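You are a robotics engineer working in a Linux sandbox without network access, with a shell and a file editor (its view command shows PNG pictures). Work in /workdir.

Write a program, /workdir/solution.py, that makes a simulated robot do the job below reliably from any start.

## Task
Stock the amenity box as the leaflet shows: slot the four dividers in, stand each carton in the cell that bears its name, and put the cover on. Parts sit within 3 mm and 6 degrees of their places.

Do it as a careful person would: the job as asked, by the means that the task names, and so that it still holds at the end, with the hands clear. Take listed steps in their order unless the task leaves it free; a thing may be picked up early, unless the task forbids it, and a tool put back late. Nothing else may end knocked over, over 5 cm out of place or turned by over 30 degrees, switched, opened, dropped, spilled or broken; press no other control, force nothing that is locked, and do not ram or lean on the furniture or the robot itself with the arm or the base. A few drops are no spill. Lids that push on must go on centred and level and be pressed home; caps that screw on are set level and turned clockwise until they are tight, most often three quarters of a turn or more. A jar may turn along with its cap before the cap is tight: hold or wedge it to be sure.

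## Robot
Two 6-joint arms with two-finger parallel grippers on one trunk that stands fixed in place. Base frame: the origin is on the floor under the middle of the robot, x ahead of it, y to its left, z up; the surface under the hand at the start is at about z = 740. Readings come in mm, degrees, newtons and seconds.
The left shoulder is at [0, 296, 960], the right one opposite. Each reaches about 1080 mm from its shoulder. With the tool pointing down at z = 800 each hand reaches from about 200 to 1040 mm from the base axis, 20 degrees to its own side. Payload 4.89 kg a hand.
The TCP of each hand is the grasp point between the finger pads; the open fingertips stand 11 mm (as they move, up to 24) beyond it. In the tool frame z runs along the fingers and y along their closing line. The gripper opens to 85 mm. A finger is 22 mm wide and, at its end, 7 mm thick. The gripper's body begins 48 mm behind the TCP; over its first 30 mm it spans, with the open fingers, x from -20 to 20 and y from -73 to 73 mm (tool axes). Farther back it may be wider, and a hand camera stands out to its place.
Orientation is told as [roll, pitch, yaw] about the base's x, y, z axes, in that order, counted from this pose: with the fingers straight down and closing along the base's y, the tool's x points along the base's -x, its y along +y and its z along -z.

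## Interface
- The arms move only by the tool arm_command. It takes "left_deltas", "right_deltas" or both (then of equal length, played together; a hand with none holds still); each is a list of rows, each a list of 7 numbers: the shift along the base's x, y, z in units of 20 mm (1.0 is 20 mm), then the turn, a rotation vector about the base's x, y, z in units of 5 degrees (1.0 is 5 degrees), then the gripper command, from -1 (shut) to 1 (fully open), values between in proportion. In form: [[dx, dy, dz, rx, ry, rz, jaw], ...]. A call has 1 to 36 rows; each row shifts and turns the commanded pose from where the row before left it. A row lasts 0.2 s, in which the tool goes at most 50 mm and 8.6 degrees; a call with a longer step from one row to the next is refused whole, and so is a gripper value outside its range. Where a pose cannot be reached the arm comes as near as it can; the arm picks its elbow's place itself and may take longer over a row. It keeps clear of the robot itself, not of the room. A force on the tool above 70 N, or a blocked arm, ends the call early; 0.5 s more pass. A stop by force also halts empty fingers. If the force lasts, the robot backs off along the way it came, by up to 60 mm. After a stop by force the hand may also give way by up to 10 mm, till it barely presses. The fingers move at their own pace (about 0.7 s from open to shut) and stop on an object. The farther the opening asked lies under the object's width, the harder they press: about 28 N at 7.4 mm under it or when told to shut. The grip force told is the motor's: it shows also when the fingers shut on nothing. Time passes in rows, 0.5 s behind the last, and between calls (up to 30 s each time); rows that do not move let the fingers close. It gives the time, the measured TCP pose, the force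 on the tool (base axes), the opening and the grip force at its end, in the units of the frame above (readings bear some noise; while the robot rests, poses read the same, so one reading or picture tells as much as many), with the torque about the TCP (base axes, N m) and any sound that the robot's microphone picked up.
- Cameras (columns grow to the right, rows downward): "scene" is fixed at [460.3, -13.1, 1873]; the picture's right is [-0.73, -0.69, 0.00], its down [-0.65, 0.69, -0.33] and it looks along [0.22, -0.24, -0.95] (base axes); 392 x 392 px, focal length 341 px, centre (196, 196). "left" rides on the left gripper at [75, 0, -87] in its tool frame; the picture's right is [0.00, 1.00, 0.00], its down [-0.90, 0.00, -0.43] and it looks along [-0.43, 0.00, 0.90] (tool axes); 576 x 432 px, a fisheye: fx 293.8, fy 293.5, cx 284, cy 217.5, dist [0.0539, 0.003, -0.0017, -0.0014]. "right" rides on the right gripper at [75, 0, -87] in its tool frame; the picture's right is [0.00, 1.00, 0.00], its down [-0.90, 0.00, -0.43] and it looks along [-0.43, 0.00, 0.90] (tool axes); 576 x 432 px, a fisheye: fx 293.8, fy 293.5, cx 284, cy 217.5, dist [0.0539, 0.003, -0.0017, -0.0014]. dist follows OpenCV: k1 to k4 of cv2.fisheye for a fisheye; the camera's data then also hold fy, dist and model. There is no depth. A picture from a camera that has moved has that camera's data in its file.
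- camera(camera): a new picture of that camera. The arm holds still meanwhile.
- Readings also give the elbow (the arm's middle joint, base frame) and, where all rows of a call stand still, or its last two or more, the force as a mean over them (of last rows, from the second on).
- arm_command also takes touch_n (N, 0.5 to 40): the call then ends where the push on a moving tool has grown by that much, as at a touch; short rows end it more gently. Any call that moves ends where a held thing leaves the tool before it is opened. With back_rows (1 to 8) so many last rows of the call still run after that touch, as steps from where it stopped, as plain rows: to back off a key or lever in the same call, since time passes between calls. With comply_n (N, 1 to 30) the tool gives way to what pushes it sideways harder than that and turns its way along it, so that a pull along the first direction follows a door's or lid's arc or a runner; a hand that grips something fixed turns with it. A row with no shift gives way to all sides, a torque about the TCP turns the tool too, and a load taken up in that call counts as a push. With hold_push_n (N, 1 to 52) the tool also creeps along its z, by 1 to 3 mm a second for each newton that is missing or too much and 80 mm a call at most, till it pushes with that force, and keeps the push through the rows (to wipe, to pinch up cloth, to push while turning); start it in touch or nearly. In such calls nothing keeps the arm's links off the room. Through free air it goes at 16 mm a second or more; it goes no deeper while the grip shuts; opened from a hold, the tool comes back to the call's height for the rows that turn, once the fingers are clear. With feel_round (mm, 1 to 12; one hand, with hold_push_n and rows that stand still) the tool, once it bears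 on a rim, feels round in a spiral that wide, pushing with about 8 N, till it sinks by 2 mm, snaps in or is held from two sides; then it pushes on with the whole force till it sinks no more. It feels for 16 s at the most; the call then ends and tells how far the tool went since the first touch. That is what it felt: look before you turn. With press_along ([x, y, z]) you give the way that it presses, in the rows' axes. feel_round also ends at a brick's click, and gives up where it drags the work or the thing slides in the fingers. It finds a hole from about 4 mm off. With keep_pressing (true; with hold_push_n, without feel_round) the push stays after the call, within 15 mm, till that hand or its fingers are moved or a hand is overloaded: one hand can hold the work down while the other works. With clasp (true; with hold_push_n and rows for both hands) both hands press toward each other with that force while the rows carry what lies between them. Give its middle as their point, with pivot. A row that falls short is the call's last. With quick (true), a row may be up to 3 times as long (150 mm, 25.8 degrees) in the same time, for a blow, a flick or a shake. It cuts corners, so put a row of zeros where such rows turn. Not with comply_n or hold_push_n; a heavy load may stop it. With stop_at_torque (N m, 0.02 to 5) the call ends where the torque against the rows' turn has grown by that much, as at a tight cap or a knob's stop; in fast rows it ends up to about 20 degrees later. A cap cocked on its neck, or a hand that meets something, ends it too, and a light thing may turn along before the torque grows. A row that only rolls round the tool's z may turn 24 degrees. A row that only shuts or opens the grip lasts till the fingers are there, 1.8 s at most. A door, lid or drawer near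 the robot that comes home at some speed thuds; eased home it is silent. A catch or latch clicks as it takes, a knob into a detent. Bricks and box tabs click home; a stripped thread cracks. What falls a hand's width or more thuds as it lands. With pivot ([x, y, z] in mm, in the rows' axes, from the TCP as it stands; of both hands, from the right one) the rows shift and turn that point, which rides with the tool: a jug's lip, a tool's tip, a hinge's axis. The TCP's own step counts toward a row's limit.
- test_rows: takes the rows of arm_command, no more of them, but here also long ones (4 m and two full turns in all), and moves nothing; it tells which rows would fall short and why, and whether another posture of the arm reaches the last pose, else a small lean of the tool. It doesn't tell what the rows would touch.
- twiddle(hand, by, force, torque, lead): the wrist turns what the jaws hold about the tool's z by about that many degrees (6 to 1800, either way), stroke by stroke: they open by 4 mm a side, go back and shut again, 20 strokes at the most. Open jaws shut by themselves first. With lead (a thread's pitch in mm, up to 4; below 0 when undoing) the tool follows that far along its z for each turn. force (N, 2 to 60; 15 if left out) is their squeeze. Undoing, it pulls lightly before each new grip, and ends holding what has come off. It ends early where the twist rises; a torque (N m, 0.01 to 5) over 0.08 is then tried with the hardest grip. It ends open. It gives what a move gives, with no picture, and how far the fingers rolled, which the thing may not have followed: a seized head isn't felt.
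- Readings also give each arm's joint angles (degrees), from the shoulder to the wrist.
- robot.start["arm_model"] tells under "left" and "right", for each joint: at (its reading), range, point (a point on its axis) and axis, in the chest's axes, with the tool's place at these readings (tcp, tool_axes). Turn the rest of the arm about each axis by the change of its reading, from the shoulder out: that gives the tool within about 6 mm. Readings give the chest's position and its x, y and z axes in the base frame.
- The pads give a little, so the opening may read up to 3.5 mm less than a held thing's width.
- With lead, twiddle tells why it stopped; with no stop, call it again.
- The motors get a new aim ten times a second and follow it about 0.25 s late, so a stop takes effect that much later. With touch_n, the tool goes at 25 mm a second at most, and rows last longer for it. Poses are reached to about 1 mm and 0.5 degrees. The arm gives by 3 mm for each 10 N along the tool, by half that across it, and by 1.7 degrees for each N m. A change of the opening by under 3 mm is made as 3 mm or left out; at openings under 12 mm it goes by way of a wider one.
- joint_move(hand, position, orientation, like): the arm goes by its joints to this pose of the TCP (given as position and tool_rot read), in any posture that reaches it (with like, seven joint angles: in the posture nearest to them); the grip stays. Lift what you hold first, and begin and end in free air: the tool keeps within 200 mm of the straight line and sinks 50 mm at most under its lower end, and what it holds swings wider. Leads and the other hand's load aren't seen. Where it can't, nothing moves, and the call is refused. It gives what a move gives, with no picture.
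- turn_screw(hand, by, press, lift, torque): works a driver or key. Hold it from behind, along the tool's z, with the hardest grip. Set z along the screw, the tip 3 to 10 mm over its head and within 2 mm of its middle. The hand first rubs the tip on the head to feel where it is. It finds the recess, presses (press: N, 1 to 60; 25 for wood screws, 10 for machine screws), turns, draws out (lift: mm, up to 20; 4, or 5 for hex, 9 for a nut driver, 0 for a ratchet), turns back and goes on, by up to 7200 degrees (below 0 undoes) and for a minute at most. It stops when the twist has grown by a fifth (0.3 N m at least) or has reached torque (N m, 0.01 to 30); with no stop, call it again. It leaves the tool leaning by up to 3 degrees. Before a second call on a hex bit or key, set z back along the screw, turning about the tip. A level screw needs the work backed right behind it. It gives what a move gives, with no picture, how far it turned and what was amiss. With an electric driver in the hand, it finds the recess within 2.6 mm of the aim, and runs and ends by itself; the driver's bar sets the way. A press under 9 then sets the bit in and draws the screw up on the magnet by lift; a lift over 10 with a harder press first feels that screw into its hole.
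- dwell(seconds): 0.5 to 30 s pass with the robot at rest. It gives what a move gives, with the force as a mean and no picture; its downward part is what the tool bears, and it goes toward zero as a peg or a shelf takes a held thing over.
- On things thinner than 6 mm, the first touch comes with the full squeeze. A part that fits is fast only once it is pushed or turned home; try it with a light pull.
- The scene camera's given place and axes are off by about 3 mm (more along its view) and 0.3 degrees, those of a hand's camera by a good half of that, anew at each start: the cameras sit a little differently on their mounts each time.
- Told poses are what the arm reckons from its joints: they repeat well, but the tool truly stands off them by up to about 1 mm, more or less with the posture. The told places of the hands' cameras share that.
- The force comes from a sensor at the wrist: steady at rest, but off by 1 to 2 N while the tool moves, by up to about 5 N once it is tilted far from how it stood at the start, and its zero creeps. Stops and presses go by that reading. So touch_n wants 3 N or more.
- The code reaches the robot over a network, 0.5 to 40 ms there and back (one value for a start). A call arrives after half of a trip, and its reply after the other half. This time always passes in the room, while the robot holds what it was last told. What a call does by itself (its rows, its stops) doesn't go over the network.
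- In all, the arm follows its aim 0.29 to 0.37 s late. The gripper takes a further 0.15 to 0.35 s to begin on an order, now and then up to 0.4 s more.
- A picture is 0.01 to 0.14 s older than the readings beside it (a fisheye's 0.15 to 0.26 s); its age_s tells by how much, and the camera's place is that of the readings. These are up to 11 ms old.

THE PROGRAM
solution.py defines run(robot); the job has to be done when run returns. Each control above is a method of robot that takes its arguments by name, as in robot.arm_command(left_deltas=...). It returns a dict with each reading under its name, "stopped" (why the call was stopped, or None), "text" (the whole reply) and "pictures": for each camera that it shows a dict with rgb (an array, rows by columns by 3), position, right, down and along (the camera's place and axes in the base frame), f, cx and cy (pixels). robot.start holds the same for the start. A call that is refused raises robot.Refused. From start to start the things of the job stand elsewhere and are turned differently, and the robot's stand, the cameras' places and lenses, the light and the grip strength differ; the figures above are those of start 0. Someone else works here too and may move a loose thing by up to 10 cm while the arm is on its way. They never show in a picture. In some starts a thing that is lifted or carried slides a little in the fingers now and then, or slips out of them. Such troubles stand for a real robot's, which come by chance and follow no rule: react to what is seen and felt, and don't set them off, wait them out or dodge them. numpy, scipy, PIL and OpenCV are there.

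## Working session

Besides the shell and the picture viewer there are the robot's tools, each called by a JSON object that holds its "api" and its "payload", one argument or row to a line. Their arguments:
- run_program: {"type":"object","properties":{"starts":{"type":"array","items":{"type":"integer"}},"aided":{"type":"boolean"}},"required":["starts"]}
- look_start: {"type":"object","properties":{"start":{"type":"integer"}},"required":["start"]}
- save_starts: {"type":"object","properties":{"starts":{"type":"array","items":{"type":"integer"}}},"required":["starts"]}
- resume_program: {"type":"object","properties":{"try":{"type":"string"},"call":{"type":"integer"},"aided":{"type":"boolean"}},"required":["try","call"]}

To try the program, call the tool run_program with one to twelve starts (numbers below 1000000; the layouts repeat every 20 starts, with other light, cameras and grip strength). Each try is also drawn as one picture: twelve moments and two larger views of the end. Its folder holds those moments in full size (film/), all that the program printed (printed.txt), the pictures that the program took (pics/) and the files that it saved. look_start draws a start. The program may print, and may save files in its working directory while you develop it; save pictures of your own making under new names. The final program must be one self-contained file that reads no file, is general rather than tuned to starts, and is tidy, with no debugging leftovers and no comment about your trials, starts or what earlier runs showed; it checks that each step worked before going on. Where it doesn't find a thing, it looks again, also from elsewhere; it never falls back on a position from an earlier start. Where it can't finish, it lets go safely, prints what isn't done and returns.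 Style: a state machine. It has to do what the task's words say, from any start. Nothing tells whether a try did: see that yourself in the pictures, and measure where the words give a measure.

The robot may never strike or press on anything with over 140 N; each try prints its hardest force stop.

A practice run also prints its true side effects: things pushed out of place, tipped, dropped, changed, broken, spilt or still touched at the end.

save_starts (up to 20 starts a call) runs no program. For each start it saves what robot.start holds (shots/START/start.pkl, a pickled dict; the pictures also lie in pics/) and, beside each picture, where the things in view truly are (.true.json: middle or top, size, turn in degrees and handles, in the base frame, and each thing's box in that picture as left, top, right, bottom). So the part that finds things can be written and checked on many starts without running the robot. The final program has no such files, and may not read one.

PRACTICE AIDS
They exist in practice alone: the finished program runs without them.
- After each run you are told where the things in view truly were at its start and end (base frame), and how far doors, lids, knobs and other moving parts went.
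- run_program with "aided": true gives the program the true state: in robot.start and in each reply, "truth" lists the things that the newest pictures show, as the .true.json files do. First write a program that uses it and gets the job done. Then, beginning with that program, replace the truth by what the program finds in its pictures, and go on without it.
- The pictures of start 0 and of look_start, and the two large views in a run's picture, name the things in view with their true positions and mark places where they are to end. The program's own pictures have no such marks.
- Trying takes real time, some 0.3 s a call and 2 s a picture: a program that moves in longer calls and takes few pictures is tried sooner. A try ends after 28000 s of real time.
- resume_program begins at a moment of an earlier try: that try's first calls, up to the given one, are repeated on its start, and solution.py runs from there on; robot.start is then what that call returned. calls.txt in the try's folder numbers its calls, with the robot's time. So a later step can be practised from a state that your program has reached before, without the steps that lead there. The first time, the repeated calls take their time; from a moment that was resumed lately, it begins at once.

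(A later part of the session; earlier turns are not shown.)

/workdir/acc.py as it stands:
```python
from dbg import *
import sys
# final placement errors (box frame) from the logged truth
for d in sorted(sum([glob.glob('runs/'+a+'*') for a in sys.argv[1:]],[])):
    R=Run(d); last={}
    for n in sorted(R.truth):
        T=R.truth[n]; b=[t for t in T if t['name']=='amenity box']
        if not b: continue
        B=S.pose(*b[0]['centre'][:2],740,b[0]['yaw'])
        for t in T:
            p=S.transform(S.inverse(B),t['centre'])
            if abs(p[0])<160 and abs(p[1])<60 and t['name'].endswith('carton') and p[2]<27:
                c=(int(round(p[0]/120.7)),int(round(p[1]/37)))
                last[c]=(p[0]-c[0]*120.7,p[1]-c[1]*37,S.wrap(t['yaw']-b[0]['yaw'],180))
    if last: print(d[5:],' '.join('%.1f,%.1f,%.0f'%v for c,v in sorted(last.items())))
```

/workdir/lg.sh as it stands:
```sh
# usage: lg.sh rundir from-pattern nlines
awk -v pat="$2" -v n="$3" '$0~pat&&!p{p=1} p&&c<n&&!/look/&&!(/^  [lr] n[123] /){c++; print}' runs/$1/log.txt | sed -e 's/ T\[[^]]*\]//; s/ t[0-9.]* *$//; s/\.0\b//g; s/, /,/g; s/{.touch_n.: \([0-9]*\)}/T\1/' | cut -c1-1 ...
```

{"api": "run_program", "payload": {
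  "starts": [1,6,7,9,10,11,12,13,14,15],
  "aided": true
}}

```text
start 1: the program ran to its end; ended at 518 s after 252 calls; force stops 0; side effects: none; picture: runs/014_start1/film.png
truly, at the start (base frame, mm): amenity box middle [712.0, 101.0, 755.0], turned 78.0 degrees; long divider middle [641.0, 449.0, 756.0], turned 9.0 degrees; short divider middle [655.0, 366.0, 756.0], turned 9.0 degrees; long divider middle [648.0, 407.0, 756.0], turned 9.0 degrees; short divider middle [662.0, 324.0, 756.0], turned 9.0 degrees; shower cap carton middle [566.0, -214.0, 757.0], turned -6.0 degrees; cotton buds carton middle [573.0, -316.0, 757.0], turned 42.0 degrees; shoe sponge carton middle [695.0, -369.0, 757.0], turned 174.0 degrees; dental kit carton middle [492.0, -202.0, 757.0], turned -93.0 degrees; dental kit carton middle [819.0, -254.0, 757.0], turned 32.0 degrees; comb carton middle [689.0, -224.0, 757.0], turned -97.0 degrees; sewing kit carton middle [587.0, -415.0, 757.0], turned 145.0 degrees; ear plugs carton middle [554.0, -121.0, 757.0], turned -31.0 degrees; hand cream carton middle [501.0, -335.0, 757.0], turned 115.0 degrees; bamboo cover middle [511.0, 101.0, 771.0], turned -90.0 degrees; divider stand middle [652.0, 387.0, 746.0], turned -81.0 degrees
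truly, at the end (base frame, mm): amenity box middle [710.0, 99.0, 755.0], turned 78.0 degrees; bamboo cover middle [710.0, 99.0, 778.0], turned -102.0 degrees; divider stand middle [652.0, 386.0, 746.0], turned -81.0 degrees
The box is stocked and covered.

start 6: the program ran to its end; ended at 663 s after 343 calls; force stops 0; side effects: none; picture: runs/014_start6/film.png
truly, at the start (base frame, mm): amenity box middle [759.0, 74.0, 755.0], turned 102.0 degrees; long divider middle [753.0, 466.0, 756.0], turned -9.0 degrees; short divider middle [740.0, 383.0, 756.0], turned -9.0 degrees; long divider middle [747.0, 424.0, 756.0], turned -9.0 degrees; short divider middle [733.0, 342.0, 756.0], turned -9.0 degrees; shower cap carton middle [662.0, -397.0, 757.0], turned 125.0 degrees; cotton buds carton middle [522.0, -452.0, 757.0], turned -111.0 degrees; shoe sponge carton middle [512.0, -304.0, 757.0], turned 21.0 degrees; dental kit carton middle [968.0, -210.0, 757.0], turned -104.0 degrees; dental kit carton middle [748.0, -190.0, 757.0], turned 47.0 degrees; comb carton middle [754.0, -387.0, 757.0], turned -69.0 degrees; sewing kit carton middle [595.0, -138.0, 757.0], turned -164.0 degrees; ear plugs carton middle [600.0, -325.0, 757.0], turned -78.0 degrees; hand cream carton middle [604.0, -204.0, 757.0], turned 39.0 degrees; bamboo cover middle [543.0, 89.0, 771.0], turned -89.0 degrees; divider stand middle [743.0, 404.0, 746.0], turned -99.0 degrees
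truly, at the end (base frame, mm): amenity box middle [755.0, 77.0, 755.0], turned 101.0 degrees; long divider middle [773.0, 81.0, 758.0], turned -79.0 degrees; short divider middle [725.0, 230.0, 772.0], turned 11.0 degrees; long divider middle [736.0, 73.0, 758.0], turned -79.0 degrees; short divider middle [771.0, -8.0, 758.0], turned 12.0 degrees; shower cap carton middle [814.0, -34.0, 764.0], turned 101.0 degrees; cotton buds carton middle [778.0, -43.0, 764.0], turned -79.0 degrees; shoe sponge carton middle [742.0, -49.0, 764.0], turned -78.0 degrees; dental kit carton middle [791.0, 83.0, 764.0], turned -78.0 degrees; dental kit carton middle [750.0, 98.0, 764.0], turned 101.0 degrees; comb carton middle [720.0, 70.0, 764.0], turned -79.0 degrees; sewing kit carton middle [595.0, -138.0, 757.0], turned -164.0 degrees; ear plugs carton middle [600.0, -325.0, 757.0], turned -78.0 degrees; hand cream carton middle [597.0, -208.0, 757.0], turned 37.0 degrees; bamboo cover middle [543.0, 89.0, 771.0], turned -89.0 degrees; divider stand middle [743.0, 404.0, 746.0], turned -99.0 degrees
Not done: hand cream carton, ear plugs carton, sewing kit carton, cover

start 7: the program ran to its end; ended at 715 s after 365 calls; force stops 0; side effects: none; picture: runs/014_start7/film.png
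truly, at the start (base frame, mm): amenity box middle [603.0, 128.0, 755.0], turned -97.0 degrees; long divider middle [563.0, 514.0, 756.0], turned -7.0 degrees; short divider middle [553.0, 430.0, 756.0], turned -7.0 degrees; long divider middle [558.0, 472.0, 756.0], turned -7.0 degrees; short divider middle [548.0, 389.0, 756.0], turned -7.0 degrees; shower cap carton middle [363.0, -161.0, 757.0], turned 149.0 degrees; cotton buds carton middle [505.0, -216.0, 757.0], turned -59.0 degrees; shoe sponge carton middle [615.0, -396.0, 757.0], turned 89.0 degrees; dental kit carton middle [752.0, -267.0, 757.0], turned -75.0 degrees; dental kit carton middle [640.0, -181.0, 757.0], turned -89.0 degrees; comb carton middle [582.0, -166.0, 757.0], turned -95.0 degrees; sewing kit carton middle [394.0, -324.0, 757.0], turned 72.0 degrees; ear plugs carton middle [532.0, -335.0, 757.0], turned 24.0 degrees; hand cream carton middle [440.0, -212.0, 757.0], turned -76.0 degrees; bamboo cover middle [393.0, 86.0, 771.0], turned -93.0 degrees; divider stand middle [555.0, 451.0, 746.0], turned -97.0 degrees
truly, at the end (base frame, mm): amenity box middle [601.0, 126.0, 755.0], turned -96.0 degrees; long divider middle [582.0, 128.0, 758.0], turned 84.0 degrees; short divider middle [617.0, 290.0, 758.0], turned -7.0 degrees; long divider middle [619.0, 124.0, 758.0], turned 83.0 degrees; short divider middle [610.0, 212.0, 758.0], turned -7.0 degrees; shower cap carton middle [578.0, 251.0, 764.0], turned 83.0 degrees; cotton buds carton middle [615.0, 248.0, 764.0], turned -97.0 degrees; shoe sponge carton middle [651.0, 242.0, 764.0], turned 84.0 degrees; dental kit carton middle [564.0, 130.0, 764.0], turned -97.0 degrees; dental kit carton middle [602.0, 126.0, 764.0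], turned -97.0 degrees; comb carton middle [638.0, 122.0, 764.0], turned -97.0 degrees; sewing kit carton middle [552.0, 10.0, 764.0], turned 83.0 degrees; ear plugs carton middle [587.0, 6.0, 764.0], turned 83.0 degrees; hand cream carton middle [624.0, 4.0, 764.0], turned -97.0 degrees; bamboo cover middle [392.0, 84.0, 771.0], turned -101.0 degrees; divider stand middle [555.0, 448.0, 746.0], turned -96.0 degrees
Not done: cover

start 9: the program ran to its end; ended at 551 s after 283 calls; force stops 0; side effects: none; picture: runs/014_start9/film.png
truly, at the start (base frame, mm): amenity box middle [633.0, 8.0, 755.0], turned -88.0 degrees; long divider middle [583.0, 364.0, 756.0], turned -3.0 degrees; short divider middle [578.0, 280.0, 756.0], turned -3.0 degrees; long divider middle [581.0, 322.0, 756.0], turned -3.0 degrees; short divider middle [576.0, 238.0, 756.0], turned -3.0 degrees; shower cap carton middle [467.0, -331.0, 757.0], turned -72.0 degrees; cotton buds carton middle [383.0, -314.0, 757.0], turned 153.0 degrees; shoe sponge carton middle [421.0, -423.0, 757.0], turned 31.0 degrees; dental kit carton middle [543.0, -282.0, 757.0], turned -89.0 degrees; dental kit carton middle [685.0, -349.0, 757.0], turned -69.0 degrees; comb carton middle [599.0, -281.0, 757.0], turned -85.0 degrees; sewing kit carton middle [538.0, -456.0, 757.0], turned 160.0 degrees; ear plugs carton middle [507.0, -151.0, 757.0], turned -102.0 degrees; hand cream carton middle [423.0, -484.0, 757.0], turned 168.0 degrees; bamboo cover middle [395.0, -16.0, 771.0], turned -87.0 degrees; divider stand middle [579.0, 301.0, 746.0], turned -93.0 degrees
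truly, at the end (base frame, mm): amenity box middle [631.0, 12.0, 755.0], turned -88.0 degrees; long divider middle [612.0, 12.0, 758.0], turned -88.0 degrees; short divider middle [633.0, -74.0, 758.0], turned 2.0 degrees; long divider middle [649.0, 13.0, 758.0], turned -88.0 degrees; short divider middle [627.0, 99.0, 758.0], turned 2.0 degrees; shower cap carton middle [590.0, 131.0, 764.0], turned -88.0 degrees; dental kit carton middle [593.0, 10.0, 764.0], turned -88.0 degrees; dental kit carton middle [630.0, 12.0, 764.0], turned -88.0 degrees; comb carton middle [668.0, 13.0, 764.0], turned -88.0 degrees; ear plugs carton middle [635.0, -108.0, 764.0], turned -88.0 degrees; bamboo cover middle [631.0, 12.0, 778.0], turned -88.0 degrees; divider stand middle [579.0, 301.0, 746.0], turned -93.0 degrees
The box is stocked and covered.

start 10: the program ran to its end; ended at 416 s after 210 calls; force stops 0; side effects: none; picture: runs/014_start10/film.png
truly, at the start (base frame, mm): amenity box middle [695.0, 51.0, 755.0], turned -85.0 degrees; long divider middle [585.0, 442.0, 756.0], turned -28.0 degrees; short divider middle [545.0, 368.0, 756.0], turned -28.0 degrees; long divider middle [565.0, 405.0, 756.0], turned -28.0 degrees; short divider middle [525.0, 331.0, 756.0], turned -28.0 degrees; shower cap carton middle [554.0, -102.0, 757.0], turned -81.0 degrees; cotton buds carton middle [443.0, -172.0, 757.0], turned 167.0 degrees; shoe sponge carton middle [467.0, -476.0, 757.0], turned -156.0 degrees; dental kit carton middle [872.0, -232.0, 757.0], turned -138.0 degrees; dental kit carton middle [770.0, -222.0, 757.0], turned -89.0 degrees; comb carton middle [464.0, -240.0, 757.0], turned 18.0 degrees; sewing kit carton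 middle [572.0, -327.0, 757.0], turned -117.0 degrees; ear plugs carton middle [606.0, -171.0, 757.0], turned 20.0 degrees; hand cream carton middle [388.0, -326.0, 757.0], turned -142.0 degrees; bamboo cover middle [450.0, 39.0, 771.0], turned -92.0 degrees; divider stand middle [555.0, 386.0, 746.0], turned -118.0 degrees
truly, at the end (base frame, mm): amenity box middle [691.0, 52.0, 755.0], turned -84.0 degrees; long divider middle [672.0, 50.0, 758.0], turned -84.0 degrees; short divider middle [544.0, 367.0, 756.0], turned -28.0 degrees; long divider middle [709.0, 54.0, 758.0], turned -84.0 degrees; short divider middle [680.0, 138.0, 758.0], turned 6.0 degrees; shower cap carton middle [554.0, -102.0, 757.0], turned -81.0 degrees; cotton buds carton middle [443.0, -172.0, 757.0], turned 167.0 degrees; shoe sponge carton middle [467.0, -476.0, 757.0], turned -156.0 degrees; dental kit carton middle [872.0, -232.0, 757.0], turned -138.0 degrees; dental kit carton middle [770.0, -222.0, 757.0], turned -89.0 degrees; comb carton middle [464.0, -240.0, 757.0], turned 18.0 degrees; sewing kit carton middle [572.0, -327.0, 757.0], turned -117.0 degrees; ear plugs carton middle [606.0, -171.0, 757.0], turned 20.0 degrees; hand cream carton middle [388.0, -326.0, 757.0], turned -142.0 degrees; bamboo cover middle [450.0, 39.0, 771.0], turned -92.0 degrees; divider stand middle [554.0, 386.0, 746.0], turned -118.0 degrees
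Not done: second short divider, shoe sponge carton, cotton buds carton, shower cap carton, comb carton, dental kit carton, dental kit carton, hand cream carton, ear plugs carton, sewing kit carton, cover

start 11: the program ran to its end; ended at 654 s after 339 calls; force stops 0; side effects: none; picture: runs/014_start11/film.png
truly, at the start (base frame, mm): amenity box middle [641.0, -18.0, 755.0], turned -91.0 degrees; long divider middle [696.0, 361.0, 756.0], turned -10.0 degrees; short divider middle [681.0, 279.0, 756.0], turned -10.0 degrees; long divider middle [688.0, 320.0, 756.0], turned -10.0 degrees; short divider middle [673.0, 237.0, 756.0], turned -10.0 degrees; shower cap carton middle [515.0, -284.0, 757.0], turned -65.0 degrees; cotton buds carton middle [499.0, -523.0, 757.0], turned 90.0 degrees; shoe sponge carton middle [568.0, -519.0, 757.0], turned -5.0 degrees; dental kit carton middle [698.0, -309.0, 757.0], turned 85.0 degrees; dental kit carton middle [780.0, -379.0, 757.0], turned 98.0 degrees; comb carton middle [637.0, -336.0, 757.0], turned -100.0 degrees; sewing kit carton middle [428.0, -330.0, 757.0], turned -92.0 degrees; ear plugs carton middle [756.0, -190.0, 757.0], turned 117.0 degrees; hand cream carton middle [546.0, -425.0, 757.0], turned -98.0 degrees; bamboo cover middle [466.0, -60.0, 771.0], turned -91.0 degrees; divider stand middle [685.0, 299.0, 746.0], turned -100.0 degrees
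truly, at the end (base frame, mm): amenity box middle [634.0, -17.0, 755.0], turned -92.0 degrees; long divider middle [615.0, -16.0, 758.0], turned -92.0 degrees; short divider middle [632.0, -104.0, 758.0], turned -1.0 degrees; long divider middle [652.0, -17.0, 758.0], turned -92.0 degrees; short divider middle [636.0, 70.0, 758.0], turned -2.0 degrees; shower cap carton middle [601.0, 105.0, 764.0], turned -92.0 degrees; dental kit carton middle [597.0, -15.0, 764.0], turned 89.0 degrees; dental kit carton middle [634.0, -14.0, 764.0], turned 89.0 degrees; comb carton middle [671.0, -17.0, 764.0], turned -91.0 degrees; sewing kit carton middle [595.0, -135.0, 764.0], turned -92.0 degrees; hand cream carton middle [668.0, -138.0, 764.0], turned -91.0 degrees; bamboo cover middle [634.0, -17.0, 778.0], turned -91.0 degrees; divider stand middle [685.0, 299.0, 746.0], turned -100.0 degrees
The box is stocked and covered.

start 12: the program ran to its end; ended at 544 s after 282 calls; force stops 0; side effects: none; picture: runs/014_start12/film.png
truly, at the start (base frame, mm): amenity box middle [773.0, -7.0, 755.0], turned -89.0 degrees; long divider middle [752.0, 387.0, 756.0], turned 7.0 degrees; short divider middle [763.0, 304.0, 756.0], turned 7.0 degrees; long divider middle [758.0, 346.0, 756.0], turned 7.0 degrees; short divider middle [768.0, 262.0, 756.0], turned 7.0 degrees; shower cap carton middle [647.0, -521.0, 757.0], turned -34.0 degrees; cotton buds carton middle [893.0, -143.0, 757.0], turned 114.0 degrees; shoe sponge carton middle [648.0, -376.0, 757.0], turned -75.0 degrees; dental kit carton middle [732.0, -291.0, 757.0], turned -89.0 degrees; dental kit carton middle [1018.0, -324.0, 757.0], turned -114.0 degrees; comb carton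 middle [844.0, -331.0, 757.0], turned -100.0 degrees; sewing kit carton middle [776.0, -462.0, 757.0], turned -19.0 degrees; ear plugs carton middle [919.0, -287.0, 757.0], turned 89.0 degrees; hand cream carton middle [597.0, -277.0, 757.0], turned -158.0 degrees; bamboo cover middle [597.0, -2.0, 771.0], turned -88.0 degrees; divider stand middle [760.0, 325.0, 746.0], turned -83.0 degrees
truly, at the end (base frame, mm): amenity box middle [772.0, -10.0, 755.0], turned -88.0 degrees; long divider middle [754.0, -11.0, 758.0], turned 92.0 degrees; short divider middle [774.0, -97.0, 758.0], turned 2.0 degrees; long divider middle [791.0, -10.0, 758.0], turned 92.0 degrees; short divider middle [770.0, 76.0, 758.0], turned 1.0 degrees; shoe sponge carton middle [805.0, 112.0, 764.0], turned -88.0 degrees; dental kit carton middle [772.0, -10.0, 764.0], turned -88.0 degrees; dental kit carton middle [736.0, -11.0, 764.0], turned -88.0 degrees; comb carton middle [809.0, -9.0, 764.0], turned -88.0 degrees; sewing kit carton middle [738.0, -131.0, 764.0], turned -88.0 degrees; ear plugs carton middle [776.0, -129.0, 764.0], turned 92.0 degrees; hand cream carton middle [812.0, -128.0, 764.0], turned -88.0 degrees; bamboo cover middle [772.0, -9.0, 778.0], turned -88.0 degrees
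The box is stocked and covered.

start 13: the program ran to its end; ended at 329 s after 175 calls; force stops 0; side effects: none; picture: runs/014_start13/film.png
truly, at the start (base frame, mm): amenity box middle [706.0, -47.0, 755.0], turned -92.0 degrees; long divider middle [732.0, 300.0, 756.0], turned -2.0 degrees; short divider middle [729.0, 216.0, 756.0], turned -2.0 degrees; long divider middle [731.0, 258.0, 756.0], turned -2.0 degrees; short divider middle [728.0, 174.0, 756.0], turned -2.0 degrees; shower cap carton middle [545.0, -489.0, 757.0], turned -109.0 degrees; cotton buds carton middle [427.0, -289.0, 757.0], turned -52.0 degrees; shoe sponge carton middle [841.0, -201.0, 757.0], turned 66.0 degrees; dental kit carton middle [612.0, -344.0, 757.0], turned -87.0 degrees; dental kit carton middle [892.0, -328.0, 757.0], turned -28.0 degrees; comb carton middle [751.0, -389.0, 757.0], turned -67.0 degrees; sewing kit carton middle [496.0, -240.0, 757.0], turned 173.0 degrees; ear plugs carton middle [612.0, -515.0, 757.0], turned -2.0 degrees; hand cream carton middle [477.0, -368.0, 757.0], turned -146.0 degrees; bamboo cover middle [503.0, -22.0, 771.0], turned -93.0 degrees; divider stand middle [730.0, 237.0, 746.0], turned -92.0 degrees
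truly, at the end (base frame, mm): amenity box middle [704.0, -48.0, 755.0], turned -92.0 degrees; long divider middle [686.0, -48.0, 758.0], turned 88.0 degrees; short divider middle [729.0, 215.0, 756.0], turned -2.0 degrees; long divider middle [723.0, -50.0, 758.0], turned 88.0 degrees; short divider middle [707.0, 38.0, 758.0], turned -2.0 degrees; shower cap carton middle [545.0, -489.0, 757.0], turned -109.0 degrees; cotton buds carton middle [427.0, -289.0, 757.0], turned -52.0 degrees; shoe sponge carton middle [841.0, -201.0, 757.0], turned 66.0 degrees; dental kit carton middle [612.0, -344.0, 757.0], turned -87.0 degrees; dental kit carton middle [892.0, -328.0, 757.0], turned -28.0 degrees; comb carton middle [751.0, -389.0, 757.0], turned -67.0 degrees; sewing kit carton middle [496.0, -240.0, 757.0], turned 173.0 degrees; ear plugs carton middle [612.0, -515.0, 757.0], turned -2.0 degrees; hand cream carton middle [477.0, -368.0, 757.0], turned -146.0 degrees; bamboo cover middle [503.0, -22.0, 771.0], turned -93.0 degrees
Not done: second short divider, shoe sponge carton, cotton buds carton, shower cap carton, comb carton, dental kit carton, dental kit carton, hand cream carton, ear plugs carton, sewing kit carton, cover

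start 14: the program ran to its end; ended at 562 s after 267 calls; force stops 0; side effects: none; picture: runs/014_start14/film.png
truly, at the start (base frame, mm): amenity box middle [709.0, 85.0, 755.0], turned 105.0 degrees; long divider middle [658.0, 493.0, 756.0], turned -11.0 degrees; short divider middle [641.0, 410.0, 756.0], turned -11.0 degrees; long divider middle [650.0, 452.0, 756.0], turned -11.0 degrees; short divider middle [633.0, 369.0, 756.0], turned -11.0 degrees; shower cap carton middle [772.0, -338.0, 757.0], turned 171.0 degrees; cotton buds carton middle [752.0, -203.0, 757.0], turned 82.0 degrees; shoe sponge carton middle [484.0, -341.0, 757.0], turned 9.0 degrees; dental kit carton middle [603.0, -209.0, 757.0], turned -68.0 degrees; dental kit carton middle [885.0, -188.0, 757.0], turned -126.0 degrees; comb carton middle [696.0, -210.0, 757.0], turned -92.0 degrees; sewing kit carton middle [678.0, -421.0, 757.0], turned -99.0 degrees; ear plugs carton middle [462.0, -149.0, 757.0], turned -43.0 degrees; hand cream carton middle [537.0, -433.0, 757.0], turned 98.0 degrees; bamboo cover middle [491.0, 149.0, 771.0], turned -88.0 degrees; divider stand middle [646.0, 431.0, 746.0], turned -101.0 degrees
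truly, at the end (base frame, mm): amenity box middle [705.0, 87.0, 755.0], turned 105.0 degrees; bamboo cover middle [704.0, 87.0, 778.0], turned -76.0 degrees; divider stand middle [646.0, 431.0, 746.0], turned -101.0 degrees
The box is stocked and covered.

start 15: the program ran to its end; ended at 512 s after 265 calls; force stops 0; side effects: none; picture: runs/014_start15/film.png
truly, at the start (base frame, mm): amenity box middle [645.0, 15.0, 755.0], turned -89.0 degrees; long divider middle [682.0, 355.0, 756.0], turned 10.0 degrees; short divider middle [697.0, 272.0, 756.0], turned 10.0 degrees; long divider middle [689.0, 314.0, 756.0], turned 10.0 degrees; short divider middle [704.0, 231.0, 756.0], turned 10.0 degrees; shower cap carton middle [527.0, -459.0, 757.0], turned 176.0 degrees; cotton buds carton middle [545.0, -311.0, 757.0], turned 153.0 degrees; shoe sponge carton middle [485.0, -198.0, 757.0], turned -149.0 degrees; dental kit carton middle [879.0, -293.0, 757.0], turned 136.0 degrees; dental kit carton middle [749.0, -320.0, 757.0], turned -109.0 degrees; comb carton middle [637.0, -300.0, 757.0], turned -98.0 degrees; sewing kit carton middle [410.0, -281.0, 757.0], turned -57.0 degrees; ear plugs carton middle [779.0, -93.0, 757.0], turned -69.0 degrees; hand cream carton middle [395.0, -432.0, 757.0], turned 123.0 degrees; bamboo cover middle [466.0, 33.0, 771.0], turned -94.0 degrees; divider stand middle [693.0, 293.0, 746.0], turned -80.0 degrees
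truly, at the end (base frame, mm): amenity box middle [643.0, 11.0, 755.0], turned -89.0 degrees; long divider middle [624.0, 11.0, 758.0], turned 91.0 degrees; short divider middle [645.0, -75.0, 758.0], turned 2.0 degrees; long divider middle [662.0, 12.0, 758.0], turned 91.0 degrees; short divider middle [641.0, 98.0, 758.0], turned 1.0 degrees; cotton buds carton middle [640.0, 132.0, 764.0], turned 92.0 degrees; shoe sponge carton middle [677.0, 131.0, 764.0], turned -88.0 degrees; dental kit carton middle [644.0, 11.0, 764.0], turned -88.0 degrees; comb carton middle [681.0, 12.0, 764.0], turned -88.0 degrees; ear plugs carton middle [645.0, -108.0, 764.0], turned -88.0 degrees; bamboo cover middle [644.0, 11.0, 778.0], turned -89.0 degrees; divider stand middle [693.0, 293.0, 746.0], turned -80.0 degrees
The box is stocked and covered.
```

```bash
cd /workdir
cat > sm.sh <<'E'
# usage: sm.sh runprefix : compact per-start summary of unusual events
for d in runs/$1*; do echo "$(basename $d) t$(tail -1 $d/calls.txt | cut -d' ' -f2): $(grep '^==' $d/log.txt | grep -v -E 'choose .* -> APPROACH|approach .* -> GRASP|grasp .* -> CARRY|carry .* -> (SLOT|INSERT)|-> RELEASE|-> CHECK|check .* -> CHOOSE|survey|on_finish|choose  -> FINISH|regrip .* -> CARRY' | sed -e 's/== on_//; s/ carton//; s/ divider//; s/ -> />/; s/first /1/; s/second /2/' | uniq -c | awk '{c=$1; $1=""; printf "%s%s;", $0, (c>1?" x" c:"")}') $(grep -v -E '^(==|  )' $d/log.txt | grep -v 'is stocked' | cut -c1-40)"; done
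E
sh sm.sh 014; grep -c "left the tool" runs/014*/log.txt | tr '\n' ' '; python acc.py 014
```

```text
014_start1 t517.9:  
014_start10 t415.8:  slot 1short>REGRIP x2; slot 2short>REGRIP x7; regrip 2short>SET_DOWN; set_down 2short>CHOOSE; choose 2short>FINISH; Not done: second short divider, shoe spo
014_start11 t653.9:  slot 1short>REGRIP x2; slot 2short>REGRIP x2; 
014_start12 t543.9:  approach shoe sponge>SEARCH; search shoe sponge>CHOOSE; insert hand cream>SET_DOWN; set_down hand cream>CHOOSE; 
014_start13 t328.9:  slot 2short>REGRIP x7; regrip 2short>SET_DOWN; set_down 2short>CHOOSE; choose 2short>FINISH; Not done: second short divider, shoe spo
014_start14 t561.8:  slot 1short>REGRIP; 
014_start15 t512.1:  insert hand cream>SET_DOWN; set_down hand cream>CHOOSE; 
014_start6 t663.3:  slot 1short>REGRIP; slot 2short>REGRIP x6; carry 2short>DROPPED; dropped 2short>CHOOSE; approach dental kit>CHOOSE; insert hand cream>SET_DOWN; set_down hand cream>CHOOSE; insert hand cream>SET_DOWN; set_down hand cream>CHOOSE; insert hand cream>SET_DOWN; set_down hand cream>CHOOSE; insert hand cream>SET_DOWN; set_down hand cream>CHOOSE; choose hand cream>FINISH; Not done: hand cream carton, ear plugs c
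014_start7 t715.0:  slot 2short>REGRIP x2; carry 2short>DROPPED; dropped 2short>CHOOSE; approach shoe sponge>SEARCH; search shoe sponge>CHOOSE; carry shoe sponge>DROPPED; dropped shoe sponge>CHOOSE; insert cover>SET_DOWN; set_down cover>CHOOSE; insert cover>SET_DOWN; set_down cover>CHOOSE; insert cover>SET_DOWN; set_down cover>CHOOSE; insert cover>SET_DOWN; set_down cover>CHOOSE; choose cover>FINISH; Not done: cover
014_start9 t550.6:  slot 1long>REGRIP; slot 1short>REGRIP; approach shoe sponge>SEARCH; search shoe sponge>CHOOSE; 
runs/014_start1/log.txt:0 runs/014_start10/log.txt:0 runs/014_start11/log.txt:0 runs/014_start12/log.txt:0 runs/014_start13/log.txt:0 runs/014_start14/log.txt:0 runs/014_start15/log.txt:0 runs/014_start6/log.txt:1 runs/014_start7/log.txt:1 runs/014_start9/log.txt:0 014_start1 -0.5,1.0,0 -0.1,0.9,0 1.2,1.0,0 0.6,0.3,0 1.0,0.2,0 0.1,0.9,0 -1.4,-0.0,0 -1.1,-0.1,0 -0.5,-1.2,0
014_start11 -0.1,-0.2,0 -1.4,-0.3,1 0.4,-1.2,0 -0.7,-0.0,1 -3.0,-0.1,1 -1.3,-0.0,1 -1.4,2.1,0 -0.7,1.2,1 -1.0,1.2,1
014_start12 -0.6,1.2,0 -0.4,-0.8,0 -0.1,0.2,0 -0.3,1.0,0 0.0,0.0,0 0.3,0.0,0 -1.0,-1.2,0 -1.6,-0.2,0 -1.4,-1.1,0
014_start14 1.2,0.7,0 2.6,-0.4,0 2.5,0.9,0 0.1,-1.3,0 0.0,0.0,0 1.6,-0.2,0 -1.3,-0.2,0 -0.9,-1.0,0 -0.0,0.0,0
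014_start15 0.1,1.1,1 -0.3,-0.9,1 1.3,-0.9,1 1.4,1.0,0 0.0,1.0,1 -0.3,1.0,1 -0.3,1.9,0 -1.7,-0.1,1 -1.0,1.9,0
014_start6 0.5,0.3,0 -1.5,0.3,0 -0.5,-0.2,1 -1.0,0.5,1 21.6,0.9,0 -0.2,-1.3,0
014_start7 -1.2,1.1,-1 -2.1,1.2,0 0.1,0.6,0 -0.1,-0.2,-1 -0.1,1.0,-1 0.1,0.2,-1 -0.2,0.4,-1 0.1,-1.4,-1 -1.8,-1.4,-1
014_start9 0.3,0.2,0 1.6,-0.8,0 0.9,-0.8,0 0.7,-1.0,0 -0.0,-1.0,0 0.3,0.0,0 -0.9,-0.2,-1 -0.6,-0.2,0 -0.4,-1.2,0
```

```bash
cd /workdir && for r in 014_start10 014_start13; do sh lg.sh $r "on_grasp second short" 22 | grep -v -E "^== on_(carry|regrip)| w10|sup"; done; echo; grep -h -A12 "on_carry .* short divider -> SLOT" runs/014_start11/log.txt | grep -v -E "^  l n1 |fit|truth|look" | head -24 | cut -c1-140
```

```text
== on_grasp second short divider -> CARRY
  l n17  -> 663.8 -8.5 835.9 6.6 0.3 -0 F[-0.1,-0.7,-0.9] w4.8 g24.2
  truth [([692,53,755],-83,0),([664,-8,811],7,0),([681,139,758],6,0)]
  held True at 664.6 -9 809.7 6.6 0.3 0 d [1,-0.1,-1.2,0,0.1,0.1]
  l n16 T4 -> 697.6 -34.1 805.9 6.5 -5.7 0.1 F[0.5,0.1,-0.6] w4.8 g24.6
  l n15  -> 699.2 -34.3 800.7 6.7 -0.1 0.2 F[0.2,-0.4,-0.4] w4.8 g24.6
  l n15 T5 -> 699.2 -34.2 792.7 6.7 -0.1 0.2 F[0.2,-0.8,-0.7] w4.8 g24.7 t251 STOP
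  l n9  -> 699 -34.5 846.4 6.7 -0.1 0.2 F[0.1,-0.8,-1] w4.8 g24.6
== on_slot second short divider -> REGRIP
  l n9  -> 672.9 207.6 840.9 6.7 0.2 0.2 F[0,-0.7,-0.5] w4.8 g24.8
  l n12  -> 672.4 207.7 806.2 6.7 0.2 0.2 F[0.7,-0.7,-0.1] w4.8 g24.5
  l n4  -> 672.4 207.7 806.1 6.7 0.2 0.2 F[0.5,-0.7,0.1] w4.8 g24.6
  l n4  -> 672.6 207.8 836.5 6.7 0.2 0.2 F[0.5,-0.7,-1.1] w4.8 g24.2
  l n11  -> 664.5 -7.5 836.2 6.7 0.2 0.2 F[0.1,-0.3,-0.5] w4.8 g24.4
== on_grasp second short divider -> CARRY
  l n14  -> 669.5 -103.9 835.5 -1.8 0.3 0.1 F[0.6,0.7,0.2] w4.8 g38.2
  truth [([704,-48,755],-92,0),([669,-104,811],-2,0),([707,38,758],-2,0)]
  held True at 669.7 -104.4 809.6 -1.8 0.3 0.1 d [0.8,-0,-1,0,0,-0]
  l n16 T4 -> 698.5 -135.4 809.4 -1.9 -6 -0 F[0.8,1.9,-0.2] w4.8 g37.8 t166.2 STOP
  l n7  -> 698 -135.7 846.1 -1.8 -5.9 -0.1 F[0.9,0.2,-0.2] w4.8 g38.3
== on_slot second short divider -> REGRIP
  l n9  -> 709 107.4 840.5 -1.9 0.2 -0.1 F[-0.5,0.2,-0.1] w4.8 g37.2
  l n12  -> 709.1 107.1 806.1 -1.9 0.2 -0.1 F[0.8,0.2,0.1] w4.8 g38.5
  l n4  -> 709 107.1 806.1 -1.9 0.2 -0.1 F[0.4,-0.1,0.3] w9.9 g0
  l n4  -> 709 107.1 806 -1.9 0.2 -0.1 F[0.4,0.1,0.3] w4.8 g38
  l n4  -> 709 106.9 835.7 -1.9 0.2 -0.1 F[0.4,0.2,-0.4] w4.8 g37.5
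  l n11  -> 668.9 -104.6 835.8 -1.9 0.2 -0.1 F[0.6,0.7,0.1] w4.8 g38.1
  truth [([704,-48,755],-92,0),([669,-105,810],-2,0),([707,38,758],-2,0)]
  held True at 669 -105 809.4 -1.9 0.3 -0.1 d [0.5,-0,-1.3,0,0.1,0]

== on_carry first short divider -> SLOT
  l n2  -> 638.2 70.2 836.5 -1.4 -6.0 0.2 F[-0.3, 0.3, -0.1] T[-0.04, -0.05, 0.02] w4.8 g17.7 t150.3 
  l n2  -> 638.3 69.7 836.4 -1.4 -6.1 0.1 F[0.1, 0.0, 0.4] T[0.01, 0.02, 0.01] w4.8 g17.7 t151.3 
  l n2  -> 639.1 69.2 836.3 -1.4 -6.0 0.1 F[0.2, 0.3, 0.5] T[-0.04, 0.08, 0.0] w4.8 g17.9 t152.2 
  l n2  -> 639.2 69.2 836.4 -1.4 -6.0 0.1 F[0.0, 0.7, 0.6] T[-0.11, 0.01, 0.0] w4.8 g17.8 t153.2 
  l n2  -> 638.7 69.7 836.6 -1.4 -6.0 0.1 F[0.4, 0.3, 0.9] T[-0.04, 0.07, 0.0] w4.8 g17.6 t154.2 
  l n2  -> 639.1 69.7 836.8 -1.4 -6.1 0.1 F[-0.2, -0.1, 0.3] T[0.0, -0.01, 0.01] w4.8 g17.5 t155.2 
  l n16 {'touch_n': 4.0} -> 639.1 69.7 805.9 -1.4 -6.0 0.1 F[0.6, -0.1, 0.5] T[0.02, 0.09, 0.02] w4.8 g17.8 t159.0 
  l n2  -> 637.3 69.9 806.1 -1.4 -6.1 0.1 F[2.4, 0.2, 0.7] T[-0.01, 0.03, 0.0] w4.8 g17.7 t160.0 
  l n15  -> 640.4 70.2 800.4 -1.2 0.0 0.2 F[0.0, 0.3, 0.4] T[-0.08, 0.04, 0.03] w4.8 g18.0 t163.6 
  l n15 {'touch_n': 5.0} -> 641.3 69.9 792.6 -1.3 0.1 0.2 F[0.9, 0.1, 0.3] T[-0.06, 0.11, 0.01] w4.8 g17.2 t165.8 STOP
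  l n9  -> 640.8 70.0 846.4 -1.3 0.1 0.2 F[0.4, -0.1, -0.3] T[0.01, 0.08, -0.02] w4.8 g16.9 t168.2 
== on_slot first short divider -> REGRIP
--
== on_carry first short divider -> SLOT
  l n2  -> 637.2 70.3 837.3 -0.8 -6.1 0.3 F[0.1, 0.2, -0.3] T[-0.02, 0.01, -0.01] w4.8 g17.9 t181.2 
  l n2  -> 637.4 69.7 836.9 -0.8 -6.1 0.3 F[0.4, -0.2, 0.5] T[0.04, 0.08, 0.01] w4.8 g18.1 t182.2 
  l n16 {'touch_n': 4.0} -> 637.8 69.5 806.3 -0.8 -6.1 0.3 F[0.5, 0.0, 0.8] T[-0.01, 0.11, 0.01] w4.8 g17.5 t186.0 
  l n2  -> 635.7 69.7 806.6 -0.8 -6.2 0.2 F[3.0, -0.8, 1.2] T[0.05, 0.1, 0.04] w4.8 g18.1 t187.0 
  l n15  -> 638.7 69.8 801.2 -1.0 -0.1 0.0 F[0.4, -0.2, 0.4] T[0.05, 0.08, 0.03] w4.8 g18.2 t190.6 
  l n15 {'touch_n': 5.0} -> 639.5 70.0 793.1 -1.0 -0.1 0.0 F[0.4, 0.2, 0.3] T[-0.03, 0.06, 0.01] w4.8 g17.4 t192.8 STOP
  l n9  -> 639.1 70.2 846.1 -1.0 -0.1 0.0 F[1.1, 0.2, -0.4] T[-0.02, 0.17, -0.01] w4.8 g17.2 t195.2 
== on_slot first short divider -> REGRIP
  l n3  -> 641.0 139.1 840.5 -1.0 -0.1 0.0 F[0.4, -0.3, 0.1] T[0.04, 0.06, 0.01] w4.8 g17.9 t196.4 
```

```bash
cd /workdir && f(){ sed -e 's/ T\[[^]]*\]//; s/\.0\b//g; s/, /,/g; s/{.touch_n.: \([0-9]*\)}/T\1/' | grep -v -E "look|^  . n[12] " | cut -c1-170; }; grep -B16 "on_carry second short divider -> DROPPED" runs/014_start7/log.txt | f | tail -12; echo; grep -B7 "on_carry second short divider -> DROPPED" runs/014_start6/log.txt | f; echo; for r in 12 15; do grep -m1 -B12 "on_insert hand cream carton -> SET" runs/014_start$r/log.txt | f | grep -v "fit#.*sup 0.[0-5]" | tail -7; done; echo; grep -B4 -A8 "on_carry shoe sponge carton -> DROPPED" runs/014_start7/log.txt | f | head -9;  grep -E "held True" runs/014_start*/log.txt | awk -F'd \\[' '{split($3,a,/[],]/); if ((a[1]>3.5||a[1]<-3.5||a[3]>2.5||a[3]<-2.5||a[5]>2.5||a[5]<-2.5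)) print}' | cut -c1-130 | head -20
```

```text
  l n16 T4 -> 587.7 47.7 812 -6.4 -5.9 -0.2 F[0.9,0.6,0.8] w4.8 g36.1 t209.6 STOP
  l n6  -> 587.2 48 844.8 -6.4 -6 -0.2 F[0.3,0.7,-0.7] w4.8 g35.9 t211.4 
== on_slot second short divider -> REGRIP
  l n9  -> 616.2 290.6 840.6 -6.2 0 -0.1 F[0.1,0.1,0.2] w4.8 g35.8 t213.9 
  l n12  -> 616.6 290.4 805.5 -6.2 0 -0.1 F[0.3,0.5,-0.1] w4.8 g36 t216.9 
  l n4  -> 616.6 290.4 805.5 -6.2 0 -0.1 F[0.3,0.4,0.1] w10 g0.2 t218.3 
  l n4  -> 616.6 290.4 805.5 -6.2 0 -0.1 F[0.3,0.3,0.2] w0 g31.5 t220.1 
  l n4  -> 616.4 290.7 835.5 -6.2 0 -0.1 F[0.2,0.3,0] w0 g31.3 t221.6 
== on_regrip second short divider -> CARRY
== on_carry second short divider -> DROPPED

== on_slot second short divider -> REGRIP
  l n3  -> 725.9 215.8 840.9 11.4 0 0.1 F[-0.2,-0.2,-0.8] w4.8 g28.7 t319.5 
  l n12  -> 725.8 216 806.2 11.4 -0.2 0.1 F[0.8,-0.1,0.9] w4.8 g29.8 t322.6 
  l n4  -> 726 215.7 805.3 11.4 -0.2 0.2 F[0.5,-0.6,-0.1] w10 g0 t324 
  l n4  -> 726 215.7 805.3 11.4 -0.2 0.2 F[0.8,-0.3,-0.2] w4.8 g29.7 t325.8 
  l n4  -> 726.1 215.6 836 11.4 -0.2 0.2 F[-0.7,-0.1,-0.7] w0 g25.9 t327.5 STOP stopped in row 4 (left hand): the held thing left the tool; the commanded pose is now the 
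== on_regrip second short divider -> CARRY
== on_carry second short divider -> DROPPED

  truth [([772,-10,755],-88,0),([813,-129,806],-88,1)]
  held True at 812.9 -128.2 806.1 91.7 0.5 -0.3 d [0.1,0,-0.4,-0,1.3,0]
  fit#400 v[48] 335 wood sup 0.66 n276 at 772.1 -8.7 740 -88.5 -0 -0.1 d [-0.7,-0.5,0,-0.1,-0,0.1] sx 0.10
== on_carry hand cream carton -> INSERT
  r n30 T5 -> 813.3 -140.3 817.6 91.7 -1.6 0 F[0.1,-0.3,0.8] w21.6 g10.9 t410 STOP
  r n4  -> 813.1 -140.4 838.4 91.7 -1.6 0 F[-0.7,-0.9,0.5] w21.6 g10.8 t411.4 
== on_insert hand cream carton -> SET_DOWN
  fit#339 v[46] 335 wood sup 0.71 n199 at 643.8 11.1 739.6 -88.8 0 -0 d [-0.7,0.2,-0.4,-0,0,0.1] sx 0.24
  fit#342 v[46] 335 wood sup 0.69 n309 at 644.1 4.4 739.8 -88.8 0.1 -0.1 d [-3,0.4,-0.2,-0.1,0.1,0] sx 0.36
  fit#343 v[46] 335 wood sup 0.75 n351 at 643.8 17.9 739.8 -88.8 0 -0.1 d [1.5,0.4,-0.2,-0.1,0,0] sx 0.25
== on_carry hand cream carton -> INSERT
  r n30 T5 -> 682.6 -101 815.5 -88.6 0.9 -0.1 F[0,-1.1,0] w21.2 g10.9 t379.8 STOP
  r n4  -> 682.4 -100.9 839.7 -88.6 0.8 0 F[0,-1,-0.9] w21.2 g10.9 t381.2 
== on_insert hand cream carton -> SET_DOWN

  r n4  -> 615.3 -396.5 787.4 89.7 -0.2 -0.1 F[0.3,-0.2,0.6] w21.5 g17.7 t264.8 
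  r n7  -> 615.3 -396.4 836.8 89.7 -0.2 -0.1 F[0.1,0.1,-0.9] w21.5 g17 t266.9 
== on_grasp shoe sponge carton -> CARRY
  r n25  -> 622.5 -271.6 836.9 88.7 -0.4 -0.1 F[0.4,0.1,-0.7] w16 g0.1 t268.4 STOP stopped in row 5 (right hand): the held thing left the tool; the commanded pose is now 
== on_carry shoe sponge carton -> DROPPED
  r n16  -> 611.4 -271.8 960.8 0.3 -0.2 0 F[0.6,-0.2,-0.4] w84.8 g0.1 t272.2 
  truth [([601,126,755],-96,0),([619,-333,757],89,0)]
  fit#339 v[29] 55 black sup 0.99 n95 at 618.8 -333.2 740 88.5 0 -0 d [-5.1,-3.8,-0,-0,0,6.5] sx 0.27
== on_dropped shoe sponge carton -> CHOOSE
```

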